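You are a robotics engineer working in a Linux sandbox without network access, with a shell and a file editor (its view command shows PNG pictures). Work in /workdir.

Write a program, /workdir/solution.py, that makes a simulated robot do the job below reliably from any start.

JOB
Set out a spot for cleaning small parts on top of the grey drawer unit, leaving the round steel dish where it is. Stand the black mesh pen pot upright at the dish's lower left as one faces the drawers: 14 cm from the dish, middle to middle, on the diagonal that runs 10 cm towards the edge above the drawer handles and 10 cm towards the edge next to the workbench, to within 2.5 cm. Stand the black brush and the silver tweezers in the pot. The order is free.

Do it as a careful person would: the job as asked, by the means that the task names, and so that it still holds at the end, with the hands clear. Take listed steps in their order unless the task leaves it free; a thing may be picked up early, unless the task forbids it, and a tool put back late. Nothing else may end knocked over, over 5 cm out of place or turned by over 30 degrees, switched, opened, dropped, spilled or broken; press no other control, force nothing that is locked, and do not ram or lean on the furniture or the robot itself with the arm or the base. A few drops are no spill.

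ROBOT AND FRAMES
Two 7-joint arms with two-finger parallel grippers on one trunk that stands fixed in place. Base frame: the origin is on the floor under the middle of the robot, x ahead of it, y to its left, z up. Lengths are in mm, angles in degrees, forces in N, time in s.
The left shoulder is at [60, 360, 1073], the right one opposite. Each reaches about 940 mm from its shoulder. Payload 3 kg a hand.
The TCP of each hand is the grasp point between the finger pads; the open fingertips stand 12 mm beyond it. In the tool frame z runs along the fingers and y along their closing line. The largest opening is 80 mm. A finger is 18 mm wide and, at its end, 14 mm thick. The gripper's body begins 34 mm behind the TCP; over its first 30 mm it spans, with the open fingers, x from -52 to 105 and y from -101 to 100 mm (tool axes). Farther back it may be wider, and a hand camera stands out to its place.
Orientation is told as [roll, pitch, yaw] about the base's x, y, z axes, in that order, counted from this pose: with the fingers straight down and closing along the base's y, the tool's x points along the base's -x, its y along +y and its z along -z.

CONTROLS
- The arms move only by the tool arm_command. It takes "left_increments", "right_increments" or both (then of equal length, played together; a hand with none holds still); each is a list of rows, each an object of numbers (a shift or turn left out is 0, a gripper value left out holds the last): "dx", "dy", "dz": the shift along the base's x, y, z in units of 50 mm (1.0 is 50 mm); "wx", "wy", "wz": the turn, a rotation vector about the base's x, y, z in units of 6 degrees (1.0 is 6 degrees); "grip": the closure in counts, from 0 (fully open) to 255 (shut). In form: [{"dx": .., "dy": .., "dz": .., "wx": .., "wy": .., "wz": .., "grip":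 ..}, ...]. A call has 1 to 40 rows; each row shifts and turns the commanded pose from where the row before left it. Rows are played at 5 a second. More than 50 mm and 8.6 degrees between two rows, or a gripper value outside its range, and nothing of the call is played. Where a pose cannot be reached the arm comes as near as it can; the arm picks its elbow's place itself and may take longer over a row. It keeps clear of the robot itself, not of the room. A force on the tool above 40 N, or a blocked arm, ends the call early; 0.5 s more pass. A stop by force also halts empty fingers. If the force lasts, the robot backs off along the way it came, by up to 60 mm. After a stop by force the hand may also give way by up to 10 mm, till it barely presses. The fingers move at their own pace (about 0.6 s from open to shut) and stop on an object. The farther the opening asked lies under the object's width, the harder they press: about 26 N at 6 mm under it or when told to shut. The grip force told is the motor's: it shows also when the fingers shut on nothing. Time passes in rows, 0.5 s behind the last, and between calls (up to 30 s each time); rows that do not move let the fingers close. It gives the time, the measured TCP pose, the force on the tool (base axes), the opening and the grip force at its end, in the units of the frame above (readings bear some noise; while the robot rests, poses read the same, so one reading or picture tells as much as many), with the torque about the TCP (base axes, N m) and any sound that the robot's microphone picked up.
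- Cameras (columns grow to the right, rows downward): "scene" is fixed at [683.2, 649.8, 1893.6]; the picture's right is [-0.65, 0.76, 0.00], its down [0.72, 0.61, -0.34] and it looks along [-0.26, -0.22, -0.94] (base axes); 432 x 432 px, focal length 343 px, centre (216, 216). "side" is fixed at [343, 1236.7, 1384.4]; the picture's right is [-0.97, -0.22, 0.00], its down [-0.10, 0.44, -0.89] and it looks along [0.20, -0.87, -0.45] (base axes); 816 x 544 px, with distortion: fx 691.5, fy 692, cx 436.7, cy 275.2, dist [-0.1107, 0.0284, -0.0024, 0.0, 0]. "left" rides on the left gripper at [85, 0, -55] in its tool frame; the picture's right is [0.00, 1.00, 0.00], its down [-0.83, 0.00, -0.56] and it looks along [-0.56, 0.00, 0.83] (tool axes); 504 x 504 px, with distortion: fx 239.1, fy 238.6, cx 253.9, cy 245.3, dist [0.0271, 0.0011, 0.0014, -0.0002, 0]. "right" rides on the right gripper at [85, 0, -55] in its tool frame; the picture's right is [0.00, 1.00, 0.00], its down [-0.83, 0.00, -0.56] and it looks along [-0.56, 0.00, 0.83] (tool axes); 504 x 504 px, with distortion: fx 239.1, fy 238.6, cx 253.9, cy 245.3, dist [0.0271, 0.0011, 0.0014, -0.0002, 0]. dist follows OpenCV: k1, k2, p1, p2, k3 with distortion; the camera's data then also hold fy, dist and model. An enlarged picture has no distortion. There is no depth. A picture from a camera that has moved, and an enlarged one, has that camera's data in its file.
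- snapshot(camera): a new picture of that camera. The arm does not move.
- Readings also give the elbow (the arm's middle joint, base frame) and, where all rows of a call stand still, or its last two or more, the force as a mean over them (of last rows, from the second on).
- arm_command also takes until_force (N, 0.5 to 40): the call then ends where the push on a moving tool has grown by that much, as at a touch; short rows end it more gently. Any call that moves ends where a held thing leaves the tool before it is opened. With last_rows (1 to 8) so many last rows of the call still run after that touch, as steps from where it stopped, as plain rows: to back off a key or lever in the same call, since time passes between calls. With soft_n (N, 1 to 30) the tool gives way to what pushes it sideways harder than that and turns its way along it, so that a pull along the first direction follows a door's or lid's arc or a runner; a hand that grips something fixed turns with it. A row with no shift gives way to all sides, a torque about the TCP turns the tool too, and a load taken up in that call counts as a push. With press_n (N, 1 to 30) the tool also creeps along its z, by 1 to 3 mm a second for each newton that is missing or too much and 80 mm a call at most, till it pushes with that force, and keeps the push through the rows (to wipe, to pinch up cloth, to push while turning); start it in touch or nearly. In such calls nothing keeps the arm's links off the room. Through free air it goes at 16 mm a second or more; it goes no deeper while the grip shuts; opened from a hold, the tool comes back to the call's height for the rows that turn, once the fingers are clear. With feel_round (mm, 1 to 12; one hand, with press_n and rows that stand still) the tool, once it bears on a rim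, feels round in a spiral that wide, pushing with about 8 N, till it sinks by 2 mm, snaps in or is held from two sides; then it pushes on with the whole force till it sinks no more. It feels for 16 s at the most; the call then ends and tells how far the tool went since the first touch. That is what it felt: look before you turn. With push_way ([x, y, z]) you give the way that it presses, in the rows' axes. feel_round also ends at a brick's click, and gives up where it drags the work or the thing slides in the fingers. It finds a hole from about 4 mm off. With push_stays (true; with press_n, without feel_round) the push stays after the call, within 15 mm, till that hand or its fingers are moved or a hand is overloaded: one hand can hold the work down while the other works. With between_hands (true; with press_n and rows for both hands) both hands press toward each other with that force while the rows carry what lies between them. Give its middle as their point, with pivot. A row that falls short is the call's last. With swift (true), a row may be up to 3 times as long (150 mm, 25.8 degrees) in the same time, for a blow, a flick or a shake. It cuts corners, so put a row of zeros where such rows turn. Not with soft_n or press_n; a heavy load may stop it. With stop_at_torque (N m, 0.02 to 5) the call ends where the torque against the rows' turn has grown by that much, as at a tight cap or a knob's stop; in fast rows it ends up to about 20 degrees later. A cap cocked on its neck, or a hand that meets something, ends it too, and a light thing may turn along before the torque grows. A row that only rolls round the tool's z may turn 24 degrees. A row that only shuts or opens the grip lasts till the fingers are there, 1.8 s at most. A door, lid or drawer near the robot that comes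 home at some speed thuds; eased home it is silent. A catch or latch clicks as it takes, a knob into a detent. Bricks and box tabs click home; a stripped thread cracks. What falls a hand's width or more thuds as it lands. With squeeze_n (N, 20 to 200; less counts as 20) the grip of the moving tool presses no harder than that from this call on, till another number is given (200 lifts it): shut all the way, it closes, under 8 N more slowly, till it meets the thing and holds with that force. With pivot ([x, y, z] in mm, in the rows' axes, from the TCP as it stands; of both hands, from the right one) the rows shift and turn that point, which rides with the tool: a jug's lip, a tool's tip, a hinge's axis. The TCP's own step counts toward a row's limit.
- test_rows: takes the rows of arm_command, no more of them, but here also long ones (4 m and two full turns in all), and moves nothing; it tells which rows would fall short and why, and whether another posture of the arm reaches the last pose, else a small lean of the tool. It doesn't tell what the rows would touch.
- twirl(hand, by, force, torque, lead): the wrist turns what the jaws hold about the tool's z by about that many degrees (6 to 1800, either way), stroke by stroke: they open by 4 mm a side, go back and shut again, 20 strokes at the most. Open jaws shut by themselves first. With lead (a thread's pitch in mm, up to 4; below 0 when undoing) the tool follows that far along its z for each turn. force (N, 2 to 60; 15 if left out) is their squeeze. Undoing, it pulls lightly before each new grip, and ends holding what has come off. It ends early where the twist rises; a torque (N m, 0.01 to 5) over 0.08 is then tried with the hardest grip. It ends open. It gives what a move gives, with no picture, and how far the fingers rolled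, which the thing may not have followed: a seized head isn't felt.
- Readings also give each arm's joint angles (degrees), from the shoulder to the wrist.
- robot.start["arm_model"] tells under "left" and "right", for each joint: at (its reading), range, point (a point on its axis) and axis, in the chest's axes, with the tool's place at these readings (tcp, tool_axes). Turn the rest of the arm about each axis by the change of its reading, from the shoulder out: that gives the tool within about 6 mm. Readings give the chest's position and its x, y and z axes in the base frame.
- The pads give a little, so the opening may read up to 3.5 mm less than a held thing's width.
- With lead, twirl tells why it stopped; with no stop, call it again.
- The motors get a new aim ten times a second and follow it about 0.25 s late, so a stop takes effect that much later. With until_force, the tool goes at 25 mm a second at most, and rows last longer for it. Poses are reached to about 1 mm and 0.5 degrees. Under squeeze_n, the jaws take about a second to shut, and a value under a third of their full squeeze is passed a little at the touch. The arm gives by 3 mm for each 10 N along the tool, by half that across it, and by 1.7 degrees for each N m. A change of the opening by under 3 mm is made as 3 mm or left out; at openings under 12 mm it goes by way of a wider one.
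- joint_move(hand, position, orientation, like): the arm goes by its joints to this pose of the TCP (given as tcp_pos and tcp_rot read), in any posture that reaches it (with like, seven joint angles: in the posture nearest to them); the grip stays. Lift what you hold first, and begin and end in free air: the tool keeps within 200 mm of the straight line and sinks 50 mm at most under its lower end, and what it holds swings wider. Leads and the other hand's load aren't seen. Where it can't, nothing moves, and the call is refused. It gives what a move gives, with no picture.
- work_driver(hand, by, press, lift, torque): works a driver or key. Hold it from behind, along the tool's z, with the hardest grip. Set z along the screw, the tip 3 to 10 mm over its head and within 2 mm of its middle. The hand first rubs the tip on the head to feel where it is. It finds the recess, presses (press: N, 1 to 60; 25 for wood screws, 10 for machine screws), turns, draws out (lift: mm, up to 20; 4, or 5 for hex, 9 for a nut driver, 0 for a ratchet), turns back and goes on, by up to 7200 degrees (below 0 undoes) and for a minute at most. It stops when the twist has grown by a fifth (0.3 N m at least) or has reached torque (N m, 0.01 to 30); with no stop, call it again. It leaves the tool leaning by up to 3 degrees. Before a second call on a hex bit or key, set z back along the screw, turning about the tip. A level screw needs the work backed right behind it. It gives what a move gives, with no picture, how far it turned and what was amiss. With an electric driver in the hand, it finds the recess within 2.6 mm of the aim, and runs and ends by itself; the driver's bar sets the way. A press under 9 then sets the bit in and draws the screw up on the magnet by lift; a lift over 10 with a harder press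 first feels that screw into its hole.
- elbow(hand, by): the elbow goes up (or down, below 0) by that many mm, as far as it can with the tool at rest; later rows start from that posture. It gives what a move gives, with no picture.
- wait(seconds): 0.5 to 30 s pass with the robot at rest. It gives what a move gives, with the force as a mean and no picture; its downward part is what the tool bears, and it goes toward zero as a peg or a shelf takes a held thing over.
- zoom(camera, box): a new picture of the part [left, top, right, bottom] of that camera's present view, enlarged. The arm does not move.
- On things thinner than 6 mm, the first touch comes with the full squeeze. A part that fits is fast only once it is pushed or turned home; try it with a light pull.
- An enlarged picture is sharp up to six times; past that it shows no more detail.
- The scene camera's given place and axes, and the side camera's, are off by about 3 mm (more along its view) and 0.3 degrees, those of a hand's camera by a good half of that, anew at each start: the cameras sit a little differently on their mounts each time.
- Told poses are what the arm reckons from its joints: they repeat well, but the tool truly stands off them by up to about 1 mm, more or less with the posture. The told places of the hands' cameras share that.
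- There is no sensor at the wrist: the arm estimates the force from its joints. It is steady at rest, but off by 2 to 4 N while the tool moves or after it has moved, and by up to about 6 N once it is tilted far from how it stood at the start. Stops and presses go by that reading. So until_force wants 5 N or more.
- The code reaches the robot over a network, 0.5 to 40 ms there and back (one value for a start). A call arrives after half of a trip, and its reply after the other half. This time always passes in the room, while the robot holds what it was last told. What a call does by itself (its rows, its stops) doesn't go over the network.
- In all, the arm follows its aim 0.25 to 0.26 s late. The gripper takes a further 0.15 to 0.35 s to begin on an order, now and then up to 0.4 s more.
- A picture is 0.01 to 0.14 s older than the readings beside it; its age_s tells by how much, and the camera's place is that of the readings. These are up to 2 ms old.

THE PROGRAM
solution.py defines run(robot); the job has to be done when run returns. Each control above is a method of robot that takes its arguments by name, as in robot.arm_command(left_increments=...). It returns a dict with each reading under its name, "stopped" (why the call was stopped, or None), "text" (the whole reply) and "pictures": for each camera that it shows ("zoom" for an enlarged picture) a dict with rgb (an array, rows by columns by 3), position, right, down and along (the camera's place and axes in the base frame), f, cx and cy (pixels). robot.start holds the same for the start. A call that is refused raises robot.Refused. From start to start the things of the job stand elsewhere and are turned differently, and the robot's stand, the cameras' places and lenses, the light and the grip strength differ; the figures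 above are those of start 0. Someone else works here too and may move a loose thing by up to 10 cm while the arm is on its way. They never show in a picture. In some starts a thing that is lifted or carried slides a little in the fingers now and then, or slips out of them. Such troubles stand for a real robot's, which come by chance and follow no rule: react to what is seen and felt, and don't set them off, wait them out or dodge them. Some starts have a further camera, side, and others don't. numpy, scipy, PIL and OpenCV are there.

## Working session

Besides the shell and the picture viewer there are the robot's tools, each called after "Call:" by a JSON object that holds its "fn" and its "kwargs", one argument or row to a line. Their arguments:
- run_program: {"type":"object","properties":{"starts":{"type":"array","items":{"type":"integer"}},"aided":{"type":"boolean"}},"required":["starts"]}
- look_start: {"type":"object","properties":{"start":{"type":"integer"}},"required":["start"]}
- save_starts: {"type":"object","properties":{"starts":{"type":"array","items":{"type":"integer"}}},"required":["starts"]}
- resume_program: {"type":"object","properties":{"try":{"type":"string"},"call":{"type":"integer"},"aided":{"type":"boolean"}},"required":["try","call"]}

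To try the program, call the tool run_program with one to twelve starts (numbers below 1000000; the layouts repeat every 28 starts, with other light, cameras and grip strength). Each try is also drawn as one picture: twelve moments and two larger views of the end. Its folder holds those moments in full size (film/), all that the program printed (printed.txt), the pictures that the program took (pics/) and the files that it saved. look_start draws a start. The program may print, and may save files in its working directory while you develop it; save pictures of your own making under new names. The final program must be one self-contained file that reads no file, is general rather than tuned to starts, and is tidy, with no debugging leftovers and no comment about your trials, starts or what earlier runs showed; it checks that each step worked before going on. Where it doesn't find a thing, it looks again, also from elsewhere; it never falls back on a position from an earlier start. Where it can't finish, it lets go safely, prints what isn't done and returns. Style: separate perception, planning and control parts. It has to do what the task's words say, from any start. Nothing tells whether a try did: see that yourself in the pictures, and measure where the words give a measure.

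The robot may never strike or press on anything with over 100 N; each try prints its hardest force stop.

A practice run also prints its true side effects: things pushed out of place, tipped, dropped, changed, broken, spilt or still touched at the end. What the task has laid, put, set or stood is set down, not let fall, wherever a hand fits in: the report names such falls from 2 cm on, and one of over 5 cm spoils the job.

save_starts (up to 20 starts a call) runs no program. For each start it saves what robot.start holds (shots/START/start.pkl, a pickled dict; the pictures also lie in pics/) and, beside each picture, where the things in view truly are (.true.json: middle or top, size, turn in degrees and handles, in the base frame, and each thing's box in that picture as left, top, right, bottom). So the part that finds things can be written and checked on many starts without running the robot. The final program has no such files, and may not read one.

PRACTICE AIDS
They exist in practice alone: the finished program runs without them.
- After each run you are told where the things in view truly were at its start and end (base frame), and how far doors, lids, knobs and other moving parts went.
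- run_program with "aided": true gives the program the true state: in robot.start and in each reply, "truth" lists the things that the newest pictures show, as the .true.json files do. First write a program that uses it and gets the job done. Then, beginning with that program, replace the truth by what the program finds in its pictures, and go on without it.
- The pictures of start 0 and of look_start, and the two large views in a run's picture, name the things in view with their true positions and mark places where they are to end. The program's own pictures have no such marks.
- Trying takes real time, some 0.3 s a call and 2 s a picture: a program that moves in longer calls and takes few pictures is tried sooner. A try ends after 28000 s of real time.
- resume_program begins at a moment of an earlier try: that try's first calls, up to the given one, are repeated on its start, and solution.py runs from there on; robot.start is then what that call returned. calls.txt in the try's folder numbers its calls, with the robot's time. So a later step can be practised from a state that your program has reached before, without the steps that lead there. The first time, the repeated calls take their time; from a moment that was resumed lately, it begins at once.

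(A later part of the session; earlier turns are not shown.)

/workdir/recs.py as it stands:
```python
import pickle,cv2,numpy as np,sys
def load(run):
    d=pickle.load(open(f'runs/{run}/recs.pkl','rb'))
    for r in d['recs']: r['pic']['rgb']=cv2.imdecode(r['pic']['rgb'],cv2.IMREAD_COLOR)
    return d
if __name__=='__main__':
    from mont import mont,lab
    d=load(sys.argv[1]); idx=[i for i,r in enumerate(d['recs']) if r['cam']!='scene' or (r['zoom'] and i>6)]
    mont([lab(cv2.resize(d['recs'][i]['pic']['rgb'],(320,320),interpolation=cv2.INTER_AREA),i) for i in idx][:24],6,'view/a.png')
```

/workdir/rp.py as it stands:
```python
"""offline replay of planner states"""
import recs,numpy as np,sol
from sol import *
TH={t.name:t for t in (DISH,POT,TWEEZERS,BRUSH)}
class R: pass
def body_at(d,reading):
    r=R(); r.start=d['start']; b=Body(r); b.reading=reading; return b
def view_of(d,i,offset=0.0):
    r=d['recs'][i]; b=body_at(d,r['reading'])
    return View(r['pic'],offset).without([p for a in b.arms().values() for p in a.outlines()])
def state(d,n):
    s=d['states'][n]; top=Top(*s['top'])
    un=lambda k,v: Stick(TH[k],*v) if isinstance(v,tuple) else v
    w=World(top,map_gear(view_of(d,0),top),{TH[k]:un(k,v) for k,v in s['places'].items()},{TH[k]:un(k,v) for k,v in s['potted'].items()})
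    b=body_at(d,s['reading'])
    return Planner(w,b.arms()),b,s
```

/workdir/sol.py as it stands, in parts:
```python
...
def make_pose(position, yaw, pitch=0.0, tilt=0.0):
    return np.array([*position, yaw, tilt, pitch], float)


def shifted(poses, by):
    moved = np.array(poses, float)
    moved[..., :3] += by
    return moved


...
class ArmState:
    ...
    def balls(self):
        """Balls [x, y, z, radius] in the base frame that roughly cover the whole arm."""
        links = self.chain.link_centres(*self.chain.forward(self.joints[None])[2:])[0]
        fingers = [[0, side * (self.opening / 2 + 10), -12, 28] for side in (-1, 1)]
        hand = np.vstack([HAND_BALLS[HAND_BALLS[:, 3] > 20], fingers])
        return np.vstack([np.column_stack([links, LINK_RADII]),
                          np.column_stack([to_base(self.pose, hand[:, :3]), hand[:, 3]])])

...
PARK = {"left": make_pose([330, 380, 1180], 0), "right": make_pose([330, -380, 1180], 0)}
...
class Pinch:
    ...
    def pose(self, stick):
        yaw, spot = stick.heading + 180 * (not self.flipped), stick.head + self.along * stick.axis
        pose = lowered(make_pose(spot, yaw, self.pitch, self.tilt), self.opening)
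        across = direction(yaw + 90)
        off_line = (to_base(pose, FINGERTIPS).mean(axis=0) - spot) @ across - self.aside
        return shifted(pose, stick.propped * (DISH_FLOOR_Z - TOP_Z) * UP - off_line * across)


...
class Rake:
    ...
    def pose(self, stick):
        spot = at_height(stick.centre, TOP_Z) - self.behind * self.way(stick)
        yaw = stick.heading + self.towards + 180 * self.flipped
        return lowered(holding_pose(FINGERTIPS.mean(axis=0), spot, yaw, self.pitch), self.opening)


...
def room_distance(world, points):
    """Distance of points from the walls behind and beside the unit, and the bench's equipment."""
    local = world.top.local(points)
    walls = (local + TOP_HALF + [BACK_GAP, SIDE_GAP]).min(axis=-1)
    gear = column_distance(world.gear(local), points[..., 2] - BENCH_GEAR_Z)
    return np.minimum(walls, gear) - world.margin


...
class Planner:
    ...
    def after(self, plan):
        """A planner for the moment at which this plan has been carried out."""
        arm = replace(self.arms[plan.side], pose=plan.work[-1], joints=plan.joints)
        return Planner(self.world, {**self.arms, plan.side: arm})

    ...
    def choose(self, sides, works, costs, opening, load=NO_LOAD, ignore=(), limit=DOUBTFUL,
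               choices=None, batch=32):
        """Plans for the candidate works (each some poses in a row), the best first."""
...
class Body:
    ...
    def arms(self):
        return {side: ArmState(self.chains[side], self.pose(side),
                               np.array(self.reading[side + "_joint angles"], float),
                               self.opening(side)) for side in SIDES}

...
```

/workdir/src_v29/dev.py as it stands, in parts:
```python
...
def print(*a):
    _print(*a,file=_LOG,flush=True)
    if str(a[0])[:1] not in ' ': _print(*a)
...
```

```bash
cd /workdir && cat src/1_see.py
```

```text
# ------------------------------------------------------------------------------------------
# Perception. Scores run from 0 (nothing there) to about 1 (a perfect match).
# ------------------------------------------------------------------------------------------

STICK_Z = TOP_Z + 4.0
ENOUGH = {DISH: 0.5, POT: 0.5, TWEEZERS: 0.5, BRUSH: 0.6}   # from which a thing counts as found
FAINT = 0.38                # worth a closer look, and enough where a thing is expected
SURE = 0.65                 # ends a search
CLOSE = 30.0                # the reach of a search round a known place
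ROUND_DISH = 70.0           # the same for a stick that touches the dish
MOUTH_STEP = 0.5            # fine enough for the tweezers' blades seen on edge
STICK_AREA = 60.0           # a stick put into the pot changes more of its mouth than this
AROUND = direction(np.arange(0.0, 360, 10))


@dataclass
class Find:
    """A thing's place as one picture shows it, and how well the picture matches."""
    place: object
    score: float

    def above(self, score):
        return self.place if self.score > score else None


class View:
    """One picture as the logarithm of its brightness; NaN stands for what is not seen."""

    def __init__(self, picture, offset=0.0):
        self.position = np.array(picture["position"], float) + offset
        self.axes = np.array([picture[axis] for axis in ("right", "down", "along")], float)
        self.focal = np.array([picture["f"], picture.get("fy", picture["f"])])
        self.middle = np.array([picture["cx"], picture["cy"]]) - 0.5
        self.lens = picture.get("dist", np.zeros(5))
        self.light = np.log(np.asarray(picture["rgb"], np.float32).mean(axis=2) + 8)

    def project(self, points):
        x, y, depth = np.moveaxis((points - self.position) @ self.axes.T, -1, 0)
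        depth = np.where(np.hypot(x, y) < 2.5 * depth, depth, np.nan)
        x, y = x / depth, y / depth
        k1, k2, p1, p2, k3 = self.lens
        r2 = x * x + y * y
        radial = 1 + r2 * (k1 + r2 * (k2 + r2 * k3))
        bent = [x * radial + 2 * p1 * x * y + p2 * (r2 + 2 * x * x),
                y * radial + p1 * (r2 + 2 * y * y) + 2 * p2 * x * y]
        return np.stack(bent, axis=-1) * self.focal + self.middle

    def without(self, outlines):
        """The picture less what lies in or behind the hulls of these sets of points."""
        mask = np.zeros(self.light.shape, np.uint8)
        for outline in outlines:
            pixels = self.project(outline)
            pixels = pixels[np.isfinite(pixels[:, 0])]
            if len(pixels) > 2:
                cv2.fillConvexPoly(mask, cv2.convexHull(np.round(pixels).astype(np.int32)), 1)
        view = copy(self)
        view.light = np.where(cv2.dilate(mask, disc(5)) > 0, np.nan, self.light)
        return view

    def sample(self, points):
        pixels = np.nan_to_num(self.project(points), nan=-9.0)
        return ndimage.map_coordinates(self.light, [pixels[..., 1], pixels[..., 0]],
                                       order=1, cval=np.nan)


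class Layer:
    """A feature image and the points of a pattern (x along its heading) where it is high or low."""

    def __init__(self, feature, high, low, weight=1.0):
        self.soft, self.sharp = (cv2.GaussianBlur(feature.astype(np.float32), (0, 0), blur)
                                 for blur in (1.0, 0.5))
        self.points = np.vstack([high, low])
        self.weights = weight * np.repeat([1 / len(high), -1 / len(low)], [len(high), len(low)])

    def turned(self, heading):
        return self.points @ direction(np.array([heading, heading + 90]))[:, :2]

    def response(self, heading, step):
        indices = np.round(self.turned(heading) / step).astype(int)
        half = np.abs(indices).max(axis=0)
        kernel = np.zeros(2 * half + 1, np.float32)
        np.add.at(kernel, tuple((indices + half).T), self.weights)
        return cv2.filter2D(self.soft, -1, kernel, borderType=cv2.BORDER_REPLICATE)


class Patch:
    """A square grid on a level plane, to which pictures are rectified."""

    def __init__(self, centre, half, step, z):
        self.step, self.z = step, z
        self.origin = np.asarray(centre, float)[:2] - half
        self.size = int(2 * half / step) + 1
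        self.cells = self.grid(np.arange(self.size))

    def grid(self, indices):
        return self.origin + self.step * np.stack(np.meshgrid(indices, indices, indexing="ij"), -1)

    def rectify(self, view):
        fine = view.sample(at_height(self.grid(np.arange(2 * self.size) / 2 - 0.25), self.z))
        return fine.reshape(self.size, 2, self.size, 2).mean(axis=(1, 3))

    def read(self, image, points):
        indices = np.moveaxis((points - self.origin) / self.step, -1, 0)
        return ndimage.map_coordinates(image, indices, order=1, mode="nearest")

    def match(self, layers, headings, allowed, tries=6):
        """The place [x, y, heading] where the layers' pattern fits best."""
        peaks = []
        for heading in headings:
            response = sum(layer.response(heading, self.step) for layer in layers)
            response = np.where(allowed(heading), response, -1)
            best = np.unravel_index(response.argmax(), response.shape)
            peaks.append((response[best], *self.cells[best], heading))

        def misfit(place):
            return -sum(self.read(layer.sharp, place[:2] + layer.turned(place[2])) @ layer.weights
                        for layer in layers)

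        spread = np.vstack([np.zeros(3), np.diag([2 * self.step, 2 * self.step, 1.5])])
        fits = [optimize.minimize(misfit, peak[1:], method="Nelder-Mead",
                                  options={"initial_simplex": peak[1:] + spread, "xatol": 0.1})
                for peak in np.array(sorted(peaks, reverse=True)[:tries])]
        best = min(fits, key=lambda fit: fit.fun)
        return Find(best.x, -best.fun)


def filled(image, value):
    return np.where(np.isnan(image), value, image).astype(np.float32)


def mirrored(xs, ys):
    xs, ys = np.broadcast_arrays(xs, ys)
    return np.vstack([np.column_stack([xs, side * ys]) for side in (-1, 1)])


def disc(diameter):
    return cv2.getStructuringElement(cv2.MORPH_ELLIPSE, (diameter, diameter))


# -- the unit's top and the bench ----------------------------------------------------------

def top_outline(margin):
    """Points along the three edges of the top that stand out against the floor."""
    depth, width = TOP_HALF
    across = np.arange(5.0, width - 10, 10)
    return np.vstack([mirrored(np.arange(10 - depth, depth - 5, 10), width + margin),
                      mirrored(depth + margin, across)])


def top_edges(patch, views):
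    """The top is brighter than what lies beyond its front and sides; its back meets the wall."""
    total, count = np.zeros((2, patch.size, patch.size), np.float32)
    for view in views:
        light = patch.rectify(view)
        seen = np.isfinite(light).astype(np.float32)
        near = [cv2.GaussianBlur(image, (0, 0), 3.0) for image in (filled(light, 0), seen)]
        total += np.clip(filled(light - near[0] / np.maximum(near[1], 1e-3), 0) / 0.12, -0.5, 0.5)
        count += seen
    return [Layer(total / np.maximum(count, 1), top_outline(-7.0), top_outline(7.0))]


def find_top(views):
    """The top as all the views show it, then fitted to the first, in which things are sought."""
    patch = Patch((550.0, 0.0), 950.0, 5.0, TOP_Z)
    rough = patch.match(top_edges(patch, views), np.arange(0.0, 360, 2),
                        lambda heading: patch.cells @ direction(heading)[:2] < TOP_HALF[0] / 2)
    fine = patch.match(top_edges(patch, views[:1]), rough.place[2] + np.arange(-1, 2),
                       lambda _: distance(patch.cells, rough.place) < CLOSE)
    place = (fine if fine.score > SURE else rough).place
    return Find(Top(place[:2], place[2]), rough.score)


def map_gear(view, top):
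    """The distance from equipment on the bench: wherever no bare bench is seen, cables apart."""
    patch = Patch((0.0, 0.0), 900.0, 6.0, TOP_Z)
    light = view.sample(at_height(top.base(patch.cells), TOP_Z))
    front, left = np.moveaxis(patch.cells, -1, 0)
    level = np.nanmedian(light[(np.abs(patch.cells) < TOP_HALF).all(axis=-1)])
    taken = (left > TOP_HALF[1] + 55) & (front < TOP_HALF[0] + 200) & ~(light > level - 0.35)
    taken = ndimage.binary_opening(taken, disc(7))
    distances = patch.step * (ndimage.distance_transform_edt(~taken)
                              - ndimage.distance_transform_edt(taken))
    return lambda local: patch.read(distances, local)


# -- the round things ----------------------------------------------------------------------

def ring_contrast(view, centres, bright, dark, full):
    """For each centre and bearing: how much brighter one circle (radius, z) is than another."""
    axes = at_height(centres, 0)[:, None]
    light = [view.sample(axes + radius * AROUND + np.multiply.outer(z, UP))
             for radius, z in (bright, dark)]
    return np.clip((light[0] - light[1]) / full, -0.6, 1)


def pot_contrast(view, centres, blur):
    """The pot's foot and rim, each darker than what is seen just outside it."""
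    facing = (view.position[:2] - centres) @ AROUND[:, :2].T > POT.radius
    foot_z, rim_z = np.where(facing, TOP_Z + 1, POT_BAND_Z), POT.rim_z - 2
    foot = (POT.radius + blur, foot_z), (POT.radius - blur, foot_z)
    rim = (POT.radius + blur + 1, rim_z), (POT.radius - 1.5, rim_z)
    return np.hstack([ring_contrast(view, centres, *edge, 0.45) for edge in (foot, rim)])


def dish_contrast(view, centres, blur):
    """The dish's wall, darker than its floor and than the top beside its rim."""
    floor = (DISH_FLOOR_RADIUS - blur, TOP_Z + 2), (DISH_FLOOR_RADIUS + blur, TOP_Z + 4)
    rim = (DISH.radius + blur, DISH.rim_z), (DISH.radius - blur, DISH.rim_z)
    return np.hstack([ring_contrast(view, centres, *edge, 0.3) for edge in (floor, rim)])


def find_round(view, contrast, top, near, reach, least_seen=0.7):
    """The middle of a round thing, searched from coarse to fine."""
    for step, blur in ((5.0, 4.0), (1.0, 2.5)):
        centres = Patch(near, reach, step, TOP_Z).cells.reshape(-1, 2)
        values = contrast(view, centres, blur)
        seen = np.maximum(np.isfinite(values).sum(axis=1), least_seen * values.shape[1])
        scores = np.where(top.inset(centres) > 0, np.nansum(values, axis=1) / seen, 0)
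        best = scores >= scores.max() - 0.02 * (step == 1)
        near, reach = centres[best].mean(axis=0), 7.0
    return Find(near, scores.max())


# -- the sticks ----------------------------------------------------------------------------

def tweezers_layers(light, seen, on_top):
    """Two blades that part from the joint, often bright, with a shadow between them."""
    xs, beyond = np.arange(-59.0, 56, 2), np.arange(63.0, 73, 2)
    gap = np.interp(xs, [-63, 9, 60], [0.5, 4.4, 4.0])
    ridges = np.clip(cv2.morphologyEx(light, cv2.MORPH_TOPHAT, disc(5)) / 0.1, 0, 1)
    shadow = np.clip(cv2.morphologyEx(light, cv2.MORPH_BLACKHAT, disc(17)) / 0.3, 0, 1)
    between = np.vstack([mirrored(xs, 0.0), mirrored(xs, np.maximum(gap - 2.5, 0))])
    ends = [mirrored(-beyond - 4, y) for y in (0.5, 1.5)]
    ends += [mirrored(beyond - 4, y) for y in (0.5, 4)]
    return [Layer(np.where(seen, ridges, 0.2), mirrored(xs, gap),
                  np.vstack([mirrored(xs, gap + 3), mirrored(xs[gap > 3], 0.5)]), 0.6),
            Layer(np.where(on_top, shadow, 0.3), between,
                  np.vstack([mirrored(xs, gap + 6), *ends]), 0.6)]


def bar_layers(feature, on_top):
    """A bar of a stick's size in which the feature is high."""
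    xs, beyond = np.arange(-61.0, 62, 2), np.array([-70.0, -67, -64.5, 64.5, 67, 70])
    around = [mirrored(xs, y) for y in (8.5, 11.5)] + [mirrored(beyond, y) for y in (1, 2.5, 4)]
    return [Layer(np.where(on_top, np.clip(feature, 0, 1), 0.5),
                  np.vstack([mirrored(xs, y) for y in (1.5, 4)]), np.vstack(around))]


def match_stick(patch, light, kind, inset, allowed):
    """The place [x, y, heading] of a stick's shape in a rectified picture."""
    seen = np.isfinite(light)
    if not (seen & allowed).any():
        return Find(np.zeros(3), 0.0)
    nearest = ndimage.distance_transform_edt(~seen, return_distances=False, return_indices=True)
    light, on_top = light[tuple(nearest)].astype(np.float32), seen & (inset > 0)
    match = partial(patch.match, allowed=lambda _: allowed)
    if kind is BRUSH:
        dark = cv2.morphologyEx(light, cv2.MORPH_BLACKHAT, disc(27)) / 0.8
        return match(bar_layers(dark, on_top), np.arange(0.0, 180, 6))
    best = match(tweezers_layers(light, seen, on_top), np.arange(0.0, 360, 4))
    if best.score < 0.63:                   # lying flat, they show only as a bar of fine detail
        fine, coarse = (cv2.GaussianBlur(light, (0, 0), blur) for blur in (0.7, 2.0))
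        flat = match(bar_layers(np.abs(fine - coarse) / 0.045, seen & (inset > 6)),
                     np.arange(0.0, 180, 4))
        best = max(best, flat, key=lambda found: found.score)
    return best


def find_stick(view, kind, top, near, reach):
    """The tweezers or the brush, lying with its middle within reach of a point."""
    patch = Patch(near, reach + 80, 1.0, STICK_Z)
    inset = top.inset(patch.cells)
    allowed = (inset > 0) & (np.abs(patch.cells - near).max(axis=-1) <= reach)
    best = match_stick(patch, patch.rectify(view), kind, inset, allowed)
    centre, heading = best.place[:2], best.place[2]
    if kind is BRUSH and best.score > 0:
        return Find(oriented_brush(view, top, centre, heading), best.score)
    return Find(Stick.lying(kind, centre, heading), best.score)


def oriented_brush(view, top, centre, heading):
    """The brush with its tufted end as the head, placed by the end of its flat handle."""
    along, across = np.arange(-110.0, 110.1, 0.5), np.arange(-12.0, 12.1, 0.5)
    points = at_height(centre, STICK_Z) + along[:, None, None] * direction(heading) \
        + across[:, None] * direction(heading + 90)
    light = view.sample(points)
    soft = ndimage.gaussian_filter(light, 1.2)
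    rough = np.minimum(np.abs(np.roll(soft, 2, 0) - np.roll(soft, -3, 0)), 0.2)
    rough = rough[:, np.abs(across) < 7].mean(axis=1) + 0.004
    tufts = np.nan_to_num(np.log(rough / np.median(rough[np.abs(along) < 20]) / 1.6))
    if (tufts * np.sign(along))[(np.abs(along) > 30) & (np.abs(along) < 57)].sum() > 0:
        heading, light, points = heading + 180, light[::-1], points[::-1]
    handle = light[:, np.abs(across) < 3].mean(axis=1)
    rise = np.nan_to_num(np.roll(handle, -3) - np.roll(handle, 3))
    rise[(along < 45) | (along > 106) | (top.inset(points[:, 0]) < 5)] = 0
    shift = along[rise.argmax()] - BRUSH.length / 2 if rise.max() > 0.35 else 0.0
    return Stick.lying(BRUSH, centre + shift * direction(heading)[:2], heading)


def dish_patch(dish):
    return Patch(dish, 165.0, 1.0, PROPPED_Z)


def find_on_dish(view, empty, kind, world):
    """A stick in, across or against the dish, in what differs from a picture of the dish alone."""
    patch = dish_patch(world.dish)
    best = match_stick(patch, patch.rectify(view) - empty, kind, world.top.inset(patch.cells),
                       distance(patch.cells, world.dish) < DISH.radius + 35)
    ray = at_height(best.place, PROPPED_Z) - view.position
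    stick = Stick.lying(kind, view.position + ray * (STICK_Z - view.position[2]) / ray[2],
                        best.place[2])
    if np.linalg.norm(stick.offset_from(world.dish)) < DISH_FLOOR_RADIUS:   # it cannot lie flat
        stick = Stick.lying(kind, best.place, best.place[2], PROPPED_Z)
    return Find(stick, best.score)


def mouth_picture(view, pot):
    """What is seen through the pot's mouth, against the brightness of the top around it."""
    patch = Patch(pot, 60.0, MOUTH_STEP, POT.rim_z)
    light, radius = ndimage.gaussian_filter(patch.rectify(view), 1.2), distance(patch.cells, pot)
    return np.where(radius < POT.radius + 2, light - np.nanmedian(light[radius > 50]), np.nan)


def changed_area(before, after):
    """The area of the pot's mouth that has turned clearly brighter or darker, at the best fit."""
    high = ndimage.maximum_filter(filled(before, 9), 5) + 0.1
    low = ndimage.minimum_filter(filled(before, -9), 5) - 0.1
    overlays = (np.roll(after, by, (0, 1)) for by in product(range(-4, 5), repeat=2))
    return min(((light > high) | (light < low)).sum() for light in overlays) * MOUTH_STEP ** 2


# -- any of the things ---------------------------------------------------------------------

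def find_thing(view, thing, world, near, reach):
    """The best match for a thing whose middle lies within reach of a point."""
    if thing in KINDS:
        return find_stick(view.without(world.outlines(thing)), thing, world.top, near, reach)
    return find_round(view, pot_contrast if thing is POT else dish_contrast, world.top, near, reach)


def scan(zoom, thing, world, last, enough):
    """The best match for a thing on the whole top, or at its last place, and the view of it."""
    sure, top = max(SURE, enough), world.top
    areas = [] if last is None else [(middle_of(last), CLOSE, enough)]
    if thing in KINDS:
        areas += [(top.base(spot), 135.0, sure) for spot in product((200, 0, -200), (0, 175, -175))]
    else:
        areas += [(top.centre, 400.0, sure)]
    results = []
    for centre, reach, final in areas:
        found = find_thing(zoom(*centre, reach), thing, world, centre, reach)
        if found.score > FAINT and distance(middle_of(found.place), centre) > CLOSE / 2:
            centre, reach = middle_of(found.place), CLOSE
            found = find_thing(zoom(*centre, reach), thing, world, centre, reach)
        results.append((found, zoom(*centre, reach)))
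        if found.score > final:
            break
    return max(results, key=lambda result: result[0].score)


class Eyes:
    """Takes the pictures, and keeps what is known of the things up to date."""

    def __init__(self, body):
        self.body = body
        self.scene = View(body.robot.start["pictures"]["scene"])
        self.offset = np.zeros(3)           # the scene camera's error, as a hand camera shows it
        self.aligned = False                # whether the pot, the surest mark, has shown that error
        self.from_afar = set()              # the things that the scene camera measured last
        self.mouth = None
        self.empty_dish = None

    def view(self, picture, offset=0.0):
        arms = self.body.arms().values()
        return View(picture, offset).without([part for arm in arms for part in arm.outlines()])

    def snapshot(self, camera):
        return self.view(self.body.snapshot(camera), self.offset * (camera == "scene"))

    def zoom(self, centre, reach):
        """The scene camera's enlarged view of things whose middle is within reach of a point."""
        bounds = np.vstack([ring(centre, reach + 75, TOP_Z), ring(centre, reach + 45, POT.rim_z)])
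        pixels, limits = self.scene.project(bounds - self.offset), self.scene.light.shape[::-1]
        size = int(min(np.ptp(pixels, axis=0).max(), *limits))
        corner = np.clip((pixels.min(axis=0) + pixels.max(axis=0) - size) / 2, 0,
                         np.subtract(limits, size)).astype(int)
        return self.view(self.body.zoom("scene", [*corner, *(corner + size)]), self.offset)

    def find_room(self, views):
        """The top and the bench's equipment in these views, the first from above; or None."""
        top = find_top(views).above(FAINT)
        return top and World(top, map_gear(views[0], top))

    def survey(self, world, wanted):
        """Finds things from above, each with the score it needs, and tells which it could not."""
        zoom = cache(lambda x, y, reach: self.zoom((x, y), reach))
        known = {thing: world.places.pop(thing) for thing in wanted if thing in world.places}
        for thing, enough in wanted.items():
            last = known.get(thing)
            found, view = scan(zoom, thing, world, last, enough)
            place = found.above(enough)
            if place is None:
                continue
            if thing is POT:
                self.mouth = mouth_picture(view, place)
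            elif thing is DISH and self.empty_dish is None:
                self.empty_dish = dish_patch(place).rectify(self.zoom(place, ROUND_DISH))
            elif thing in KINDS and last and distance(place.centre, last.centre) < CLOSE / 2:
                place = place.pointing_like(last)
            world.places[thing] = place
        missing = [thing for thing in wanted if thing not in world.places]
        self.from_afar = self.from_afar.union(wanted).difference(missing)
        return missing

    def search_dish(self, world, kind):
        """Tells whether a stick is found on the dish or against it."""
        view = self.zoom(world.dish, ROUND_DISH).without(world.outlines(DISH))
        place = find_on_dish(view, self.empty_dish, kind, world).above(FAINT)
        if place is not None:
            world.places[kind] = place
        return place is not None

    def search(self, side, world, wanted, spot):
        """Finds the things round a spot with a hand camera, and tells which it could not."""
        view = self.snapshot(side)
        for thing, enough in wanted.items():
            place = find_thing(view, thing, world, spot, 190.0).above(enough)
            if place is not None:
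                world.places[thing] = place
        return [thing for thing in wanted if thing not in world.places]

    def refine(self, side, world, thing, doubted):
        """Measures a thing from close by, and tells whether it is still where it was.

        A small shift, or one that persists after a new survey, is the scene camera's error.
        """
        view, known = self.snapshot(side), world.places[thing]
        points = known.points(20, 5.0) if thing in KINDS else ring(known, thing.radius, TOP_Z)
        seen = np.isfinite(view.without(world.outlines(thing)).sample(points))
        if seen.mean() < 0.8 or thing in KINDS and known.propped:
            return True
        place = find_thing(view, thing, world, middle_of(known), CLOSE).above(FAINT)
        if place is None:
            return False
        turn = 0.0
        if thing in KINDS:
            place = place.pointing_like(known)
            turn = abs(wrap(place.heading - known.heading))
            if not seen[[0, -1]].all():     # with an end out of sight, lengthwise it is a guess
                lengthwise = (place.centre - known.centre) @ known.axis[:2]
                place += -np.clip(lengthwise, -20, 20) * known.axis
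        shift = middle_of(place) - middle_of(known)
        first = thing in self.from_afar
        stayed = np.linalg.norm(shift) < (CLOSE if first and doubted else 16) and turn < 8
        if stayed and first and (thing is POT or not self.aligned):
            self.align(world, shift)
            self.aligned = thing is POT
        self.from_afar.discard(thing)
        world.places[thing] = place
        return stayed

    def align(self, world, shift):
        """Brings what the scene camera shows into line with the hand cameras."""
        self.offset = self.offset + at_height(shift, 0)
        world.top = replace(world.top, centre=world.top.centre + shift)
        world.places = {thing: place + shift for thing, place in world.places.items()}

    def rim_below(self, side, world):
        """The pot's middle, from as much of its rim as a hand over its mouth can see; or None."""
        found = find_round(self.snapshot(side), pot_contrast, world.top, world.pot, 10.0, 0.15)
        return found.above(ENOUGH[POT])

    def glance(self, world, thing):
        """Measures a thing anew with the scene camera, if the arms leave it in sight."""
        near = middle_of(world.places[thing])
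        place = find_thing(self.zoom(near, 110.0), thing, world, near, 110.0).above(ENOUGH[thing])
        if place is not None:
            world.places[thing] = place
```

```bash
cd /workdir && ls runs | tail -12; cat runs/029_start140/log.txt | head -80; cat runs/029_start140/calls.txt | head -30; cat stands.py
```

```text
026_start98
026_start99
027_start112
028_start112
029_start100
029_start101
029_start112
029_start113
029_start114
029_start115
029_start140
029_start168
   top: c=[536.9, 442.0] h=180.0 s=0.90
 plans S0 21 [('l', 0.03), ('l', 0.04), ('l', 0.15), ('l', 0.41)] -> ([0], None) cpu 2.3
 t=3.5 l n=6  pose=[329.5, 380.3, 1179.9, -0.0, 0.0, 0.0] q=[-6, -54, 1, 147, 1, 87, -6] F=[-1.7, 0.3, -1.0] open=80.1  
 plans S1 0 [] -> None cpu 2.3
 plans S2 2 [('r', 0.0), ('r', 0.0)] -> ([0], None) cpu 2.3
 t=4.7 r n=3  pose=[332.2, 48.0, 1250.3, -0.0, 0.0, 0.0] q=[46, -12, 9, 106, 2, 86, 55] F=[-0.4, -0.8, -1.3] open=80.1  
 plans S3 0 [] -> None cpu 2.3
 plans S4 2 [('r', 0.0), ('r', 0.0)] -> ([0], None) cpu 2.3
 t=6.8 r n=3  pose=[332.2, 47.5, 1319.8, -0.0, 0.0, 0.0] q=[46, -9, 9, 92, 2, 97, 55] F=[0.0, -0.9, -0.9] open=80.1  
 plans S5 0 [] -> None cpu 2.4
 plans S6 2 [('r', 0.0), ('r', 0.0)] -> ([0], None) cpu 2.4
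 t=8.8 r n=3  pose=[332.4, 47.9, 1389.5, -0.0, 0.0, 0.0] q=[46, -3, 10, 74, 0, 109, 56] F=[-0.6, -0.9, -0.8] open=80.1  
 plans S7 0 [] -> None cpu 2.4
 plans S8 2 [('r', 0.0), ('r', 0.0)] -> ([0], None) cpu 2.4
 t=11.1 r n=3  pose=[332.6, 48.2, 1459.8, -0.0, 0.0, 0.0] q=[49, 15, 12, 35, -4, 130, 58] F=[0.3, -0.6, -0.2] open=80.1  
  pic#0 scene
  pic#1 left
  pic#2 right
   top: c=[537.0, 442.0] h=180.0 s=0.88
 STEP survey []
 plans S9 8 [('r', 21.6), ('r', 21.67), ('r', 22.23), ('r', 22.61)] -> ([0], None) cpu 4.3
 t=17.5 r n=19  pose=[380.3, -379.1, 1178.6, -0.0, -0.1, -0.2] q=[18, -46, -16, 142, -11, 83, 9] F=[0.1, -1.0, -0.8] open=80.1  
  pic#3 scene zoom
   dish near [537.0, 442.0] r400: [522.0, 276.0] s=0.84
  pic#4 scene zoom
   dish near [522.0, 276.0] r30: [521.0, 276.5] s=0.82
  pic#5 scene zoom
   pot near [537.0, 442.0] r400: [341.3, 255.3] s=0.87
  pic#6 scene zoom
   pot near [341.0, 255.0] r30: [341.1, 256.1] s=0.88
  pic#7 scene zoom
   brush near [337.0, 442.0] r135: c=[373.8, 520.7] h=118.7 s=0.34
  pic#8 scene zoom
   brush near [337.0, 617.0] r135: c=[373.8, 520.8] h=118.6 s=0.33
  pic#9 scene zoom
   brush near [337.0, 267.0] r135: c=[320.2, 289.7] h=20.1 s=0.17
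  pic#10 scene zoom
   brush near [537.0, 442.0] r135: c=[400.9, 472.4] h=-60.1 s=0.13
  pic#11 scene zoom
   brush near [537.0, 617.0] r135: c=[621.8, 666.5] h=152.2 s=0.87
  pic#12 scene zoom
   brush near [622.0, 666.0] r30: c=[621.7, 666.5] h=152.3 s=0.84
   tweezers near [337.0, 442.0] r135: c=[369.8, 522.4] h=117.1 s=0.78
  pic#13 scene zoom
   tweezers near [370.0, 522.0] r30: c=[370.7, 521.1] h=117.2 s=0.81
 STEP align_cameras []
 plans S10 30 [('l', 0.09), ('l', 0.09), ('l', 0.09), ('l', 0.11)] -> ([0], None) cpu 10.6
 t=26.0 l n=5  pose=[387.9, 283.3, 1014.9, 30.1, 0.1, 25.1] q=[-8, -21, 13, 147, 19, 76, 25] F=[-0.1, -0.1, 1.0] open=80.1  
  pic#14 left
   pot near [341.0, 256.0] r30: [346.1, 256.4] s=1.00
 STEP survey []
 plans S11 24 [('l', 0.09), ('l', 0.11), ('l', 0.31), ('l', 0.45)] -> ([0], None) cpu 10.7
 t=28.0 l n=6  pose=[329.5, 379.4, 1179.8, 0.3, 0.2, -0.2] q=[-6, -54, 1, 147, 1, 86, -5] F=[0.1, 1.6, -0.7] open=80.1  
  pic#15 scene zoom
   dish near [526.0, 277.0] r30: [526.0, 276.3] s=0.82
  pic#16 scene zoom
   pot near [346.0, 256.0] r30: [346.1, 256.4] s=0.89
   mouth change 0.0
  pic#17 scene zoom
   brush near [627.0, 667.0] r30: c=[626.7, 666.8] h=152.3 s=0.84
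  pic#18 scene zoom
   tweezers near [376.0, 521.0] r30: c=[375.5, 521.6] h=117.1 s=0.80
 STEP move_pot [[426.0, 376.0]]
 plans S12 2 [('l', 0.86), ('l', 0.87)] -> ([0], RimGrip(around=np.float64(340.0), depth=16.0, flipped=True, opening=30.0)) cpu 14.3
 t=34.5 l n=11  pose=[382.1, 243.2, 956.2, 69.7, 0.1, 0.1] q=[-17, -32, 41, 162, 29, 47, 68] F=[-1.3, 0.5, -1.5] open=29.9  
  pic#19 left
   pot near [346.0, 256.0] r30: [347.1, 254.4] s=0.91
 t=35.5 l n=2  pose=[382.8, 241.5, 918.0, 69.7, -0.2, -0.2] q=[-20, -26, 47, 164, 30, 38, 68] F=[-0.6, 1.0, 0.3] open=29.9  
  pic#20 left
   pot near [347.0, 254.0] r30: [346.6, 253.4] s=0.85
 t=39.9 l n=19 UF pose=[382.7, 240.0, 881.4, 70.2, -0.4, 0.3] q=[-23, -17, 50, 165, 29, 28, 70] F=[-0.3, 0.7, -2.0] open=29.9  
  pic#21 left
   pot near [347.0, 253.0] r30: [347.2, 252.4] s=0.90
 t=41.1 l n=1  pose=[382.7, 239.9, 881.6, 70.2, -0.4, 0.4] q=[-23, -17, 50, 165, 29, 28, 70] F=[-0.9, 0.6, -1.3] open=3.9  
  pic#22 scene zoom
   dish near [527.0, 274.0] r110: [527.0, 274.3] s=0.82
 plans S13 6 [('l', 0.57), ('l', 0.68), ('l', 0.7), ('l', 0.8)] -> ([0], None) cpu 14.6
 t=42.1 l n=1  pose=[382.7, 239.2, 892.9, 70.3, 0.1, -0.3] q=[-22, -20, 50, 165, 29, 32, 71] F=[-0.2, -0.5, -2.5] open=3.9  
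 t=43.9 l n=6  pose=[464.0, 361.0, 893.3, 70.1, 0.2, -0.0] q=[-41, -6, 42, 155, 8, 30, 64] F=[-2.1, 0.3, -0.5] open=3.9  
 t=46.4 l n=8 UF pose=[463.1, 360.1, 881.7, 70.0, 0.3, 0.2] q=[-42, -4, 43, 156, 6, 28, 66] F=[-0.4, 0.1, 0.8] open=3.9 STOP stopped in row 8 (left hand): TOUCH 
1 1.8 s test_rows
2 3.5 s arm_command
3 3.6 s test_rows
4 4.7 s arm_command
5 5.6 s elbow
6 5.6 s test_rows
7 6.8 s arm_command
8 7.6 s elbow
9 7.7 s test_rows
10 8.8 s arm_command
11 9.7 s elbow
12 9.7 s test_rows
13 11.1 s arm_command
14 11.1 s snapshot
15 11.2 s snapshot
16 11.2 s snapshot
17 13.1 s test_rows
18 17.5 s arm_command
19 17.6 s zoom
20 18.1 s zoom
21 18.1 s zoom
22 18.8 s zoom
23 18.9 s zoom
24 19.4 s zoom
25 19.9 s zoom
26 20.4 s zoom
27 20.9 s zoom
28 21.4 s zoom
29 23.2 s zoom
30 24.3 s test_rows
"""plan-level simulation of known arrangements on other stands"""
import sys,multiprocessing as mp,json,glob,pickle
from rp import *
d=recs.load('029_start168'); d2=recs.load('029_start115')
def truth(n):
    out={}
    for f in glob.glob(f'shots/{n}/pics/*.true.json'):
        T=json.load(open(f)); T=T if isinstance(T,list) else T.get('things',T)
        for x in T: out[x['name']]=x
    return out
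STANDS=[((540,440),180),((540,390),180),((590,340),180),((540,240),180),((590,0),180),((658,106),225),((540,490),180),((760,-70),135)]
def sim(a):
    n,k=a; T=truth(n)
    try:
        t=T['top of the drawer unit']; top0=Top(np.array(t['top'][:2]),t['yaw']); top=Top(np.array(STANDS[k][0],float),STANDS[k][1])
        mv=lambda name: top.base(top0.local(np.array(T[name]['centre'][:2])))
        pl={DISH:mv('steel parts dish'),POT:mv('pen pot'),BRUSH:Stick.lying(BRUSH,mv('antistatic brush'),T['antistatic brush']['yaw']+180+top.heading-top0.heading),TWEEZERS:Stick.lying(TWEEZERS,mv('tweezers'),T['tweezers']['yaw']+top.heading-top0.heading)}
    except KeyError as e: return a,'skip',0,str(e)
    n0=next(i for i,s in enumerate(d['states']) if len(s['places'])==4)
    P,b,s=state(d,n0); w=World(top,state(d2,5)[0].world.gear,pl)
    far=max(min(distance(middle_of(p),x.chain.shoulder) for x in b.arms().values()) for p in pl.values())
    if far>860: return a,'skip',0,'far'
    j=Job.__new__(Job); j.body=b; b.reaches=lambda *a:True; j.world=w; j.failures=0; j.placings=0; j.alignments=2; j.eyes=R(); j.eyes.aligned=True; j.shifts=Counter(); seq=[]
    def back(A,q):
        pk=A.after(q).park(q.side); return q.side[0]+('' if pk and pk[0].cost<10 else '!NOPARK')
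    for _ in range(14):
        step=j.next_step()
        if step is None: break
        name=step.func.__name__; P=j.planner
        if name=='move_pot':
            pp=P.pot_pick(step.args[0])
            if not pp: seq.append('NOPOT'); break
            A=P.after(pp[0]); q=A.pot_carry(pp[0].side,pot_load(pp[0].work[-1],w.pot),step.args[0])[0]
            w.places[POT]=step.args[0]; seq.append('pot'+back(A,q)); continue
        kind,plan=step.args[:2]; A=P.after(plan); load=stick_load(plan.work[-1],w.places[kind]); tag=kind.name[0]
        if name=='stand_in_pot':
            q=A.insertions(plan.side,kind,load)[0]; w.potted[kind]=settled(kind,q.work[-1],load,w.pot); del w.places[kind]; q.work[-1,2]+=62; seq.append('IN'+tag+back(A,q))
        elif name=='lay_handier':
            q=A.lay_down(plan.side,kind,load,step.args[2])[0]; e=to_base(q.work[-1],load[[0,-1],:3]); w.places[kind]=Stick.lying(kind,e.mean(0),bearing(e[1]-e[0])); j.shifts[kind]+=1; q.work[-1,2]+=60; seq.append(f'lay{tag}'+back(A,q))
        else:
            q=A.rake(plan.side,kind,plan.choice)[0]; seq.append(f'rake{tag}'); w.places[kind]=q.choice; j.shifts[kind]+=1
    return a,'OK' if not j.undone() and '!' not in ' '.join(seq) else 'FAIL',round(far),' '.join(seq)
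if __name__=='__main__':
    jobs=[(n,k) for k in range(len(STANDS)) for n in range(20) if (n+k)%int(sys.argv[1])==0]
    with mp.Pool() as pool: RR=pool.map(sim,jobs,chunksize=1)
    for r in RR:
        if r[1]=='FAIL' or '-v' in sys.argv: print(STANDS[r[0][1]],*r)
    print(Counter((r[0][1],r[1]) for r in RR))
```

```bash
cd /workdir && cat rp.py && cat src/dev.py && cat sb.py && cat ed.py && python - <<'E'
import pickle
s=pickle.load(open('shots/0/start.pkl','rb'))
print(s['arm_model']['right']['range'])
E
head -30 runs/029_start168/log.txt | cut -c1-170; head -14 runs/029_start112/log.txt | cut -c1-170
```

```text
"""offline replay of planner states"""
import recs,numpy as np,sol
from sol import *
TH={t.name:t for t in (DISH,POT,TWEEZERS,BRUSH)}
class R: pass
def body_at(d,reading):
    r=R(); r.start=d['start']; b=Body(r); b.reading=reading; return b
def view_of(d,i,offset=0.0):
    r=d['recs'][i]; b=body_at(d,r['reading'])
    return View(r['pic'],offset).without([p for a in b.arms().values() for p in a.outlines()])
def state(d,n):
    s=d['states'][n]; top=Top(*s['top'])
    un=lambda k,v: Stick(TH[k],*v) if isinstance(v,tuple) else v
    w=World(top,map_gear(view_of(d,0),top),{TH[k]:un(k,v) for k,v in s['places'].items()},{TH[k]:un(k,v) for k,v in s['potted'].items()})
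    b=body_at(d,s['reading'])
    return Planner(w,b.arms()),b,s


_LOG=open('log.txt','w')
_print=print
def print(*a):
    _print(*a,file=_LOG,flush=True)
    if str(a[0])[:1] not in ' ': _print(*a)
import pickle as _pk, time as _tm, traceback as _tb
_RECS=[]
def _rec(body,cam,zoom,pic):
    _RECS.append(dict(cam=cam,zoom=zoom,pic=pic,reading={k:v for k,v in body.reading.items() if k not in('pictures','text','truth','arm_model')}))
    print(f'  pic#{len(_RECS)-1} {cam}{" zoom" if zoom else ""}')
    return pic
_sn,_zo=Body.snapshot,Body.zoom
Body.snapshot=lambda s,c:_rec(s,c,False,_sn(s,c))
Body.zoom=lambda s,c,b:_rec(s,c,True,_zo(s,c,b))
def _fmt(p):
    if p is None: return 'None'
    if isinstance(p,Stick): return f'c={np.round(p.centre,1).tolist()} h={p.heading:.1f}'
    if isinstance(p,Top): return f'c={np.round(p.centre,1).tolist()} h={p.heading:.1f}'
    return str(np.round(p,1).tolist())
def _wrap(name,label):
    f=globals()[name]
    def g(*a,**k):
        r=f(*a,**k); print(f'   {label(*a,**k)} {_fmt(r.place)} s={r.score:.2f}'); return r
    globals()[name]=g
_wrap('find_stick',lambda v,k,t,n,r:f'{k.name} near {np.round(n).tolist()} r{r:.0f}:')
_wrap('find_round',lambda v,c,t,n,r,*x,**y:f'{c.__name__[:-9]} near {np.round(n).tolist()} r{r:.0f}:')
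_wrap('find_top',lambda v:'top:')
_ca=changed_area
def changed_area(a,b):
    r=_ca(a,b); print('   mouth change',r); return r
_play=Body.play
def _p(self,side,rows,**o):
    s=_play(self,side,rows,**o); r=self.reading
    print(f" t={r['time']:.1f} {side[0]} n={len(rows)} {'UF' if o else ''} pose={np.round(self.pose(side),1).tolist()} q={np.round(r[side+'_joint angles']).astype(int).tolist()} F={r[side+'_ft_force']} open={r[side+'_opening']}", ('STOP '+s.split(';')[0].replace('the force on the tool changed by as much as was asked','TOUCH')) if s else '', [l for l in r['text'].split('\n') if 'sound' in l or 'short' in l] or '')
    return s
Body.play=_p
_STATES=[]
def _plain(p): return (p.head.copy(),p.foot.copy()) if isinstance(p,Stick) else np.array(p)
def _state(job):
    w=job.world
    _STATES.append(dict(top=(w.top.centre,w.top.heading),places={k.name:_plain(v) for k,v in w.places.items()},potted={k.name:_plain(v) for k,v in w.potted.items()},reading={k:v for k,v in job.body.reading.items() if k not in('pictures','text','truth','arm_model')},offset=job.eyes.offset,load=getattr(job,'_load',None)))
    return len(_STATES)-1
_pi=Job.pick
def _pick(self,*a):
    self._load=_pi(self,*a); return self._load
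Job.pick=_pick
_us=Job.usable
def _u(self,plans,limit=np.inf):
    p=_us(self,plans,limit); print(f' plans S{_state(self)}',len(plans),[(q.side[0],round(float(q.cost),2)) for q in plans[:4]],'->',None if p is None else ([i for i,q in enumerate(plans) if q is p],p.choice),'cpu',round(_tm.process_time(),1)); return p
Job.usable=_u
def _step(name):
    f=getattr(Job,name)
    def g(self,*a):
        print(' STEP',name,[getattr(x,'name',None) or (np.round(x).tolist() if isinstance(x,np.ndarray) else '') for x in a]); return f(self,*a)
    setattr(Job,name,g)
for _n in ('move_pot','stand_in_pot','lay_handier','rake_free','survey','align_cameras'): _step(_n)
_run=run
def run(robot):
    try: _run(robot)
    except Exception:
        print('CRASH',_tb.format_exc()[-900:])
    finally:
        for r in _RECS:
            r['pic']=dict(r['pic']); r['pic']['rgb']=cv2.imencode('.png',r['pic']['rgb'])[1]
        _pk.dump(dict(start={k:v for k,v in robot.start.items() if k!='pictures'},recs=_RECS,states=_STATES),open('recs.pkl','wb'))
_wrap('find_on_dish',lambda *a:f'{a[2].name} on dish:')
import sys,re,glob
for run in sys.argv[1:]:
    L=[l for l in open(f'runs/{run}/log.txt').read().split('\n')]
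    print('==',run,' '.join(re.sub(r"[\[\]', ]+",'',l[6:]).replace('stand_in_pot','IN:').replace('lay_handier','LAY:').replace('rake_free','RAKE:')[:14] if 'STEP' in l else '!' for l in L if ('STEP' in l and 'survey' not in l) or l.startswith('Setback')))
    for i,l in enumerate(L):
        if l.startswith(('Setback','Not done','CRASH')):
            prev=[x for x in L[:i] if 'pic#' not in x][-2:]; pic=[x for x in L[:i] if 'pic#' in x][-1].split()[0]
            kind=re.search('brush|tweezers|pot',[x for x in L[:i] if 'STEP' in x and 'survey' not in x][-1].replace('in_pot',''))[0]
            last=[x for x in L[:i] if f'   {kind} near' in x and float(x[-4:])>0.5][-1]
            nxt=[x for x in L[i:] if f'   {kind} near' in x and float(x[-4:])>0.5][:1]
            t=[x for x in L[:i] if x.startswith(' t=')][-1]
            f=lambda x:x.split(':')[1].strip()
            print('  ',l[9:42],pic,re.search(r'pose=(\[.*?\])',t)[1],re.search(r'open=\S+',t)[0],'| was',f(last),'| now',[f(x) for x in nxt],'|',f(prev[-1]) if 'near' in prev[-1] else '')
def sub(path,pairs):
    s=open(path).read()
    for a,b in pairs:
        assert s.count(a)==1,(path,a,s.count(a))
        s=s.replace(a,b)
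    open(path,'w').write(s)
[[-164.0, 164.0], [-99.0, 99.0], [-164.0, 164.0], [6.0, 174.0], [-164.0, 164.0], [-33.0, 179.0], [-209.0, 119.0]]
   top: c=[543.0, 437.9] h=180.0 s=0.93
 plans S0 16 [('l', 0.09), ('l', 0.17), ('l', 0.46), ('l', 0.49)] -> ([0], None) cpu 2.1
 t=3.6 l n=7  pose=[329.5, 380.3, 1180.4, 0.0, 0.1, -0.1] q=[-20, -55, 10, 147, 8, 88, -14] F=[0.2, 1.2, -2.3] open=79.9  
 plans S1 0 [] -> None cpu 2.1
 plans S2 2 [('r', 0.0), ('r', 0.0)] -> ([0], None) cpu 2.1
 t=4.7 r n=3  pose=[403.9, 72.2, 1181.5, -0.0, 0.0, 0.0] q=[46, -2, 6, 104, 0, 77, 51] F=[0.9, -1.4, 0.7] open=79.9  
 plans S3 0 [] -> None cpu 2.2
 plans S4 2 [('r', 0.0), ('r', 0.0)] -> ([0], None) cpu 2.2
 t=6.7 r n=3  pose=[403.6, 71.8, 1251.5, -0.0, 0.0, 0.0] q=[45, -1, 6, 93, 0, 88, 51] F=[1.0, -0.4, -0.2] open=79.9  
 plans S5 0 [] -> None cpu 2.2
 plans S6 2 [('r', 0.0), ('r', 0.0)] -> ([0], None) cpu 2.2
 t=8.6 r n=3  pose=[404.2, 72.0, 1321.5, 0.1, 0.0, 0.0] q=[45, 3, 7, 78, 0, 99, 52] F=[0.0, 0.7, -0.2] open=79.9  
 plans S7 0 [] -> None cpu 2.2
 plans S8 2 [('r', 0.0), ('r', 0.0)] -> ([0], None) cpu 2.2
 t=10.6 r n=3  pose=[404.4, 72.2, 1391.5, -0.0, 0.0, 0.0] q=[46, 13, 7, 53, -2, 115, 52] F=[1.5, -0.3, -2.0] open=79.9  
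  pic#0 scene
  pic#1 left
  pic#2 right
   top: c=[542.1, 438.0] h=180.0 s=0.92
 STEP survey []
 plans S9 2 [('r', 3.16), ('r', 3.76)] -> ([0], None) cpu 4.1
 t=16.4 r n=16  pose=[379.8, -380.0, 1179.7, -0.0, 0.0, -0.1] q=[22, -47, -18, 141, -13, 84, 10] F=[1.2, 1.0, -0.7] open=79.9  
  pic#3 scene zoom
   dish near [542.0, 438.0] r400: [526.7, 275.2] s=0.84
  pic#4 scene zoom
   dish near [527.0, 275.0] r30: [528.7, 276.2] s=0.77
  pic#5 scene zoom
   pot near [542.0, 438.0] r400: [348.1, 254.7] s=0.76
  pic#6 scene zoom
   pot near [348.0, 255.0] r30: [347.4, 254.1] s=0.83
   top: c=[552.0, 443.0] h=180.0 s=0.77
 plans S0 6 [('r', 1.28), ('r', 1.33), ('r', 1.94), ('r', 2.03)] -> ([0], None) cpu 2.3
 t=5.6 r n=16  pose=[329.4, -379.4, 1180.3, -0.0, -0.1, -0.3] q=[13, -55, -11, 147, -9, 88, 7] F=[0.0, 0.8, 1.0] open=80.1  
  pic#0 scene
  pic#1 left
  pic#2 right
   top: c=[552.0, 443.0] h=180.0 s=0.77
 STEP survey []
  pic#3 scene zoom
   dish near [552.0, 443.0] r400: [531.0, 280.5] s=0.89
  pic#4 scene zoom
   dish near [531.0, 280.0] r30: [531.0, 281.2] s=0.85
  pic#5 scene zoom
   pot near [552.0, 443.0] r400: [351.7, 259.3] s=0.82
```

View /workdir/start0/pics/000_scene.png

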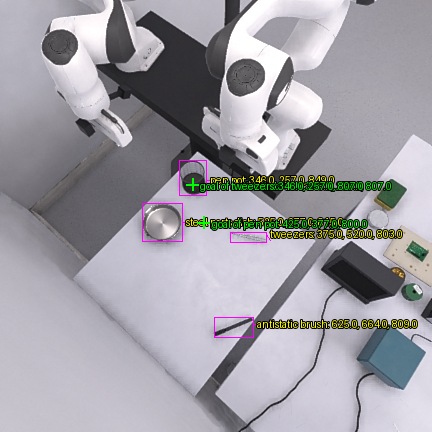

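```bash
cd /workdir && cat > t60.py <<'E'
from rp import *
import sol
for run in ('029_start140','029_start168'):
    d=recs.load(run); P,b,s=state(d,1)
    print(run,b.pose('right').round(),b.reading['right_joint angles'])
    for y in (-380,-325,-280,-240,-200):
        for x in (330,380,430):
            sol.PARK['right']=make_pose([x,y,1180],0)
            pl=P.choose(['right'],[[shifted(sol.PARK['right'],[l,0,0]),sol.PARK['right']] for l in (0,150)],np.array([0,.3]),80.0,limit=np.inf)
            if pl:
                a=P.after(pl[0]).arms['right']; B=a.balls()
                print(x,y,round(pl[0].cost,2),pl[0].joints.round(),'wall',(room_distance(P.world,B[:9,:3])-B[:9,3]).min().round())
            else: print(x,y,None)
E
python t60.py
```

```text
029_start140 [ 332.   48. 1180.   -0.    0.    0.] [47.1, -13.0, 8.3, 116.7, 1.9, 76.1, 54.7]
330 -380 None
380 -380 None
430 -380 None
330 -325 None
380 -325 None
430 -325 2.17 [ 28. -36. -17. 135. -10.  80.  15.] wall 19.0
330 -280 None
380 -280 None
430 -280 1.65 [ 30. -34. -14. 134.  -8.  79.  20.] wall 26.0
330 -240 None
380 -240 None
430 -240 1.14 [ 32. -32. -11. 133.  -6.  78.  24.] wall 34.0
330 -200 None
380 -200 1.82 [ 35. -37.  -7. 137.  -4.  80.  31.] wall 23.0
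430 -200 0.46 [ 36. -29. -11. 131.  -5.  78.  28.] wall 41.0
029_start168 [ 404.   72. 1111.   -0.    0.    0.] [46.3, -0.7, 5.2, 113.4, 0.1, 67.3, 51.4]
330 -380 None
380 -380 None
430 -380 1.65 [ 22. -37. -20. 135. -12.  80.   9.] wall 26.0
330 -325 None
380 -325 None
430 -325 1.45 [ 26. -36. -16. 135.  -9.  80.  14.] wall 29.0
330 -280 None
380 -280 None
430 -280 1.12 [ 28. -34. -13. 134.  -7.  79.  19.] wall 35.0
330 -240 None
380 -240 2.02 [ 32. -40.  -8. 139.  -5.  81.  26.] wall 20.0
430 -240 0.74 [ 34. -32. -12. 133.  -7.  78.  24.] wall 35.0
330 -200 None
380 -200 1.37 [ 34. -37.  -6. 137.  -4.  80.  30.] wall 30.0
430 -200 0.28 [ 35. -29. -10. 131.  -5.  78.  28.] wall 47.0
```

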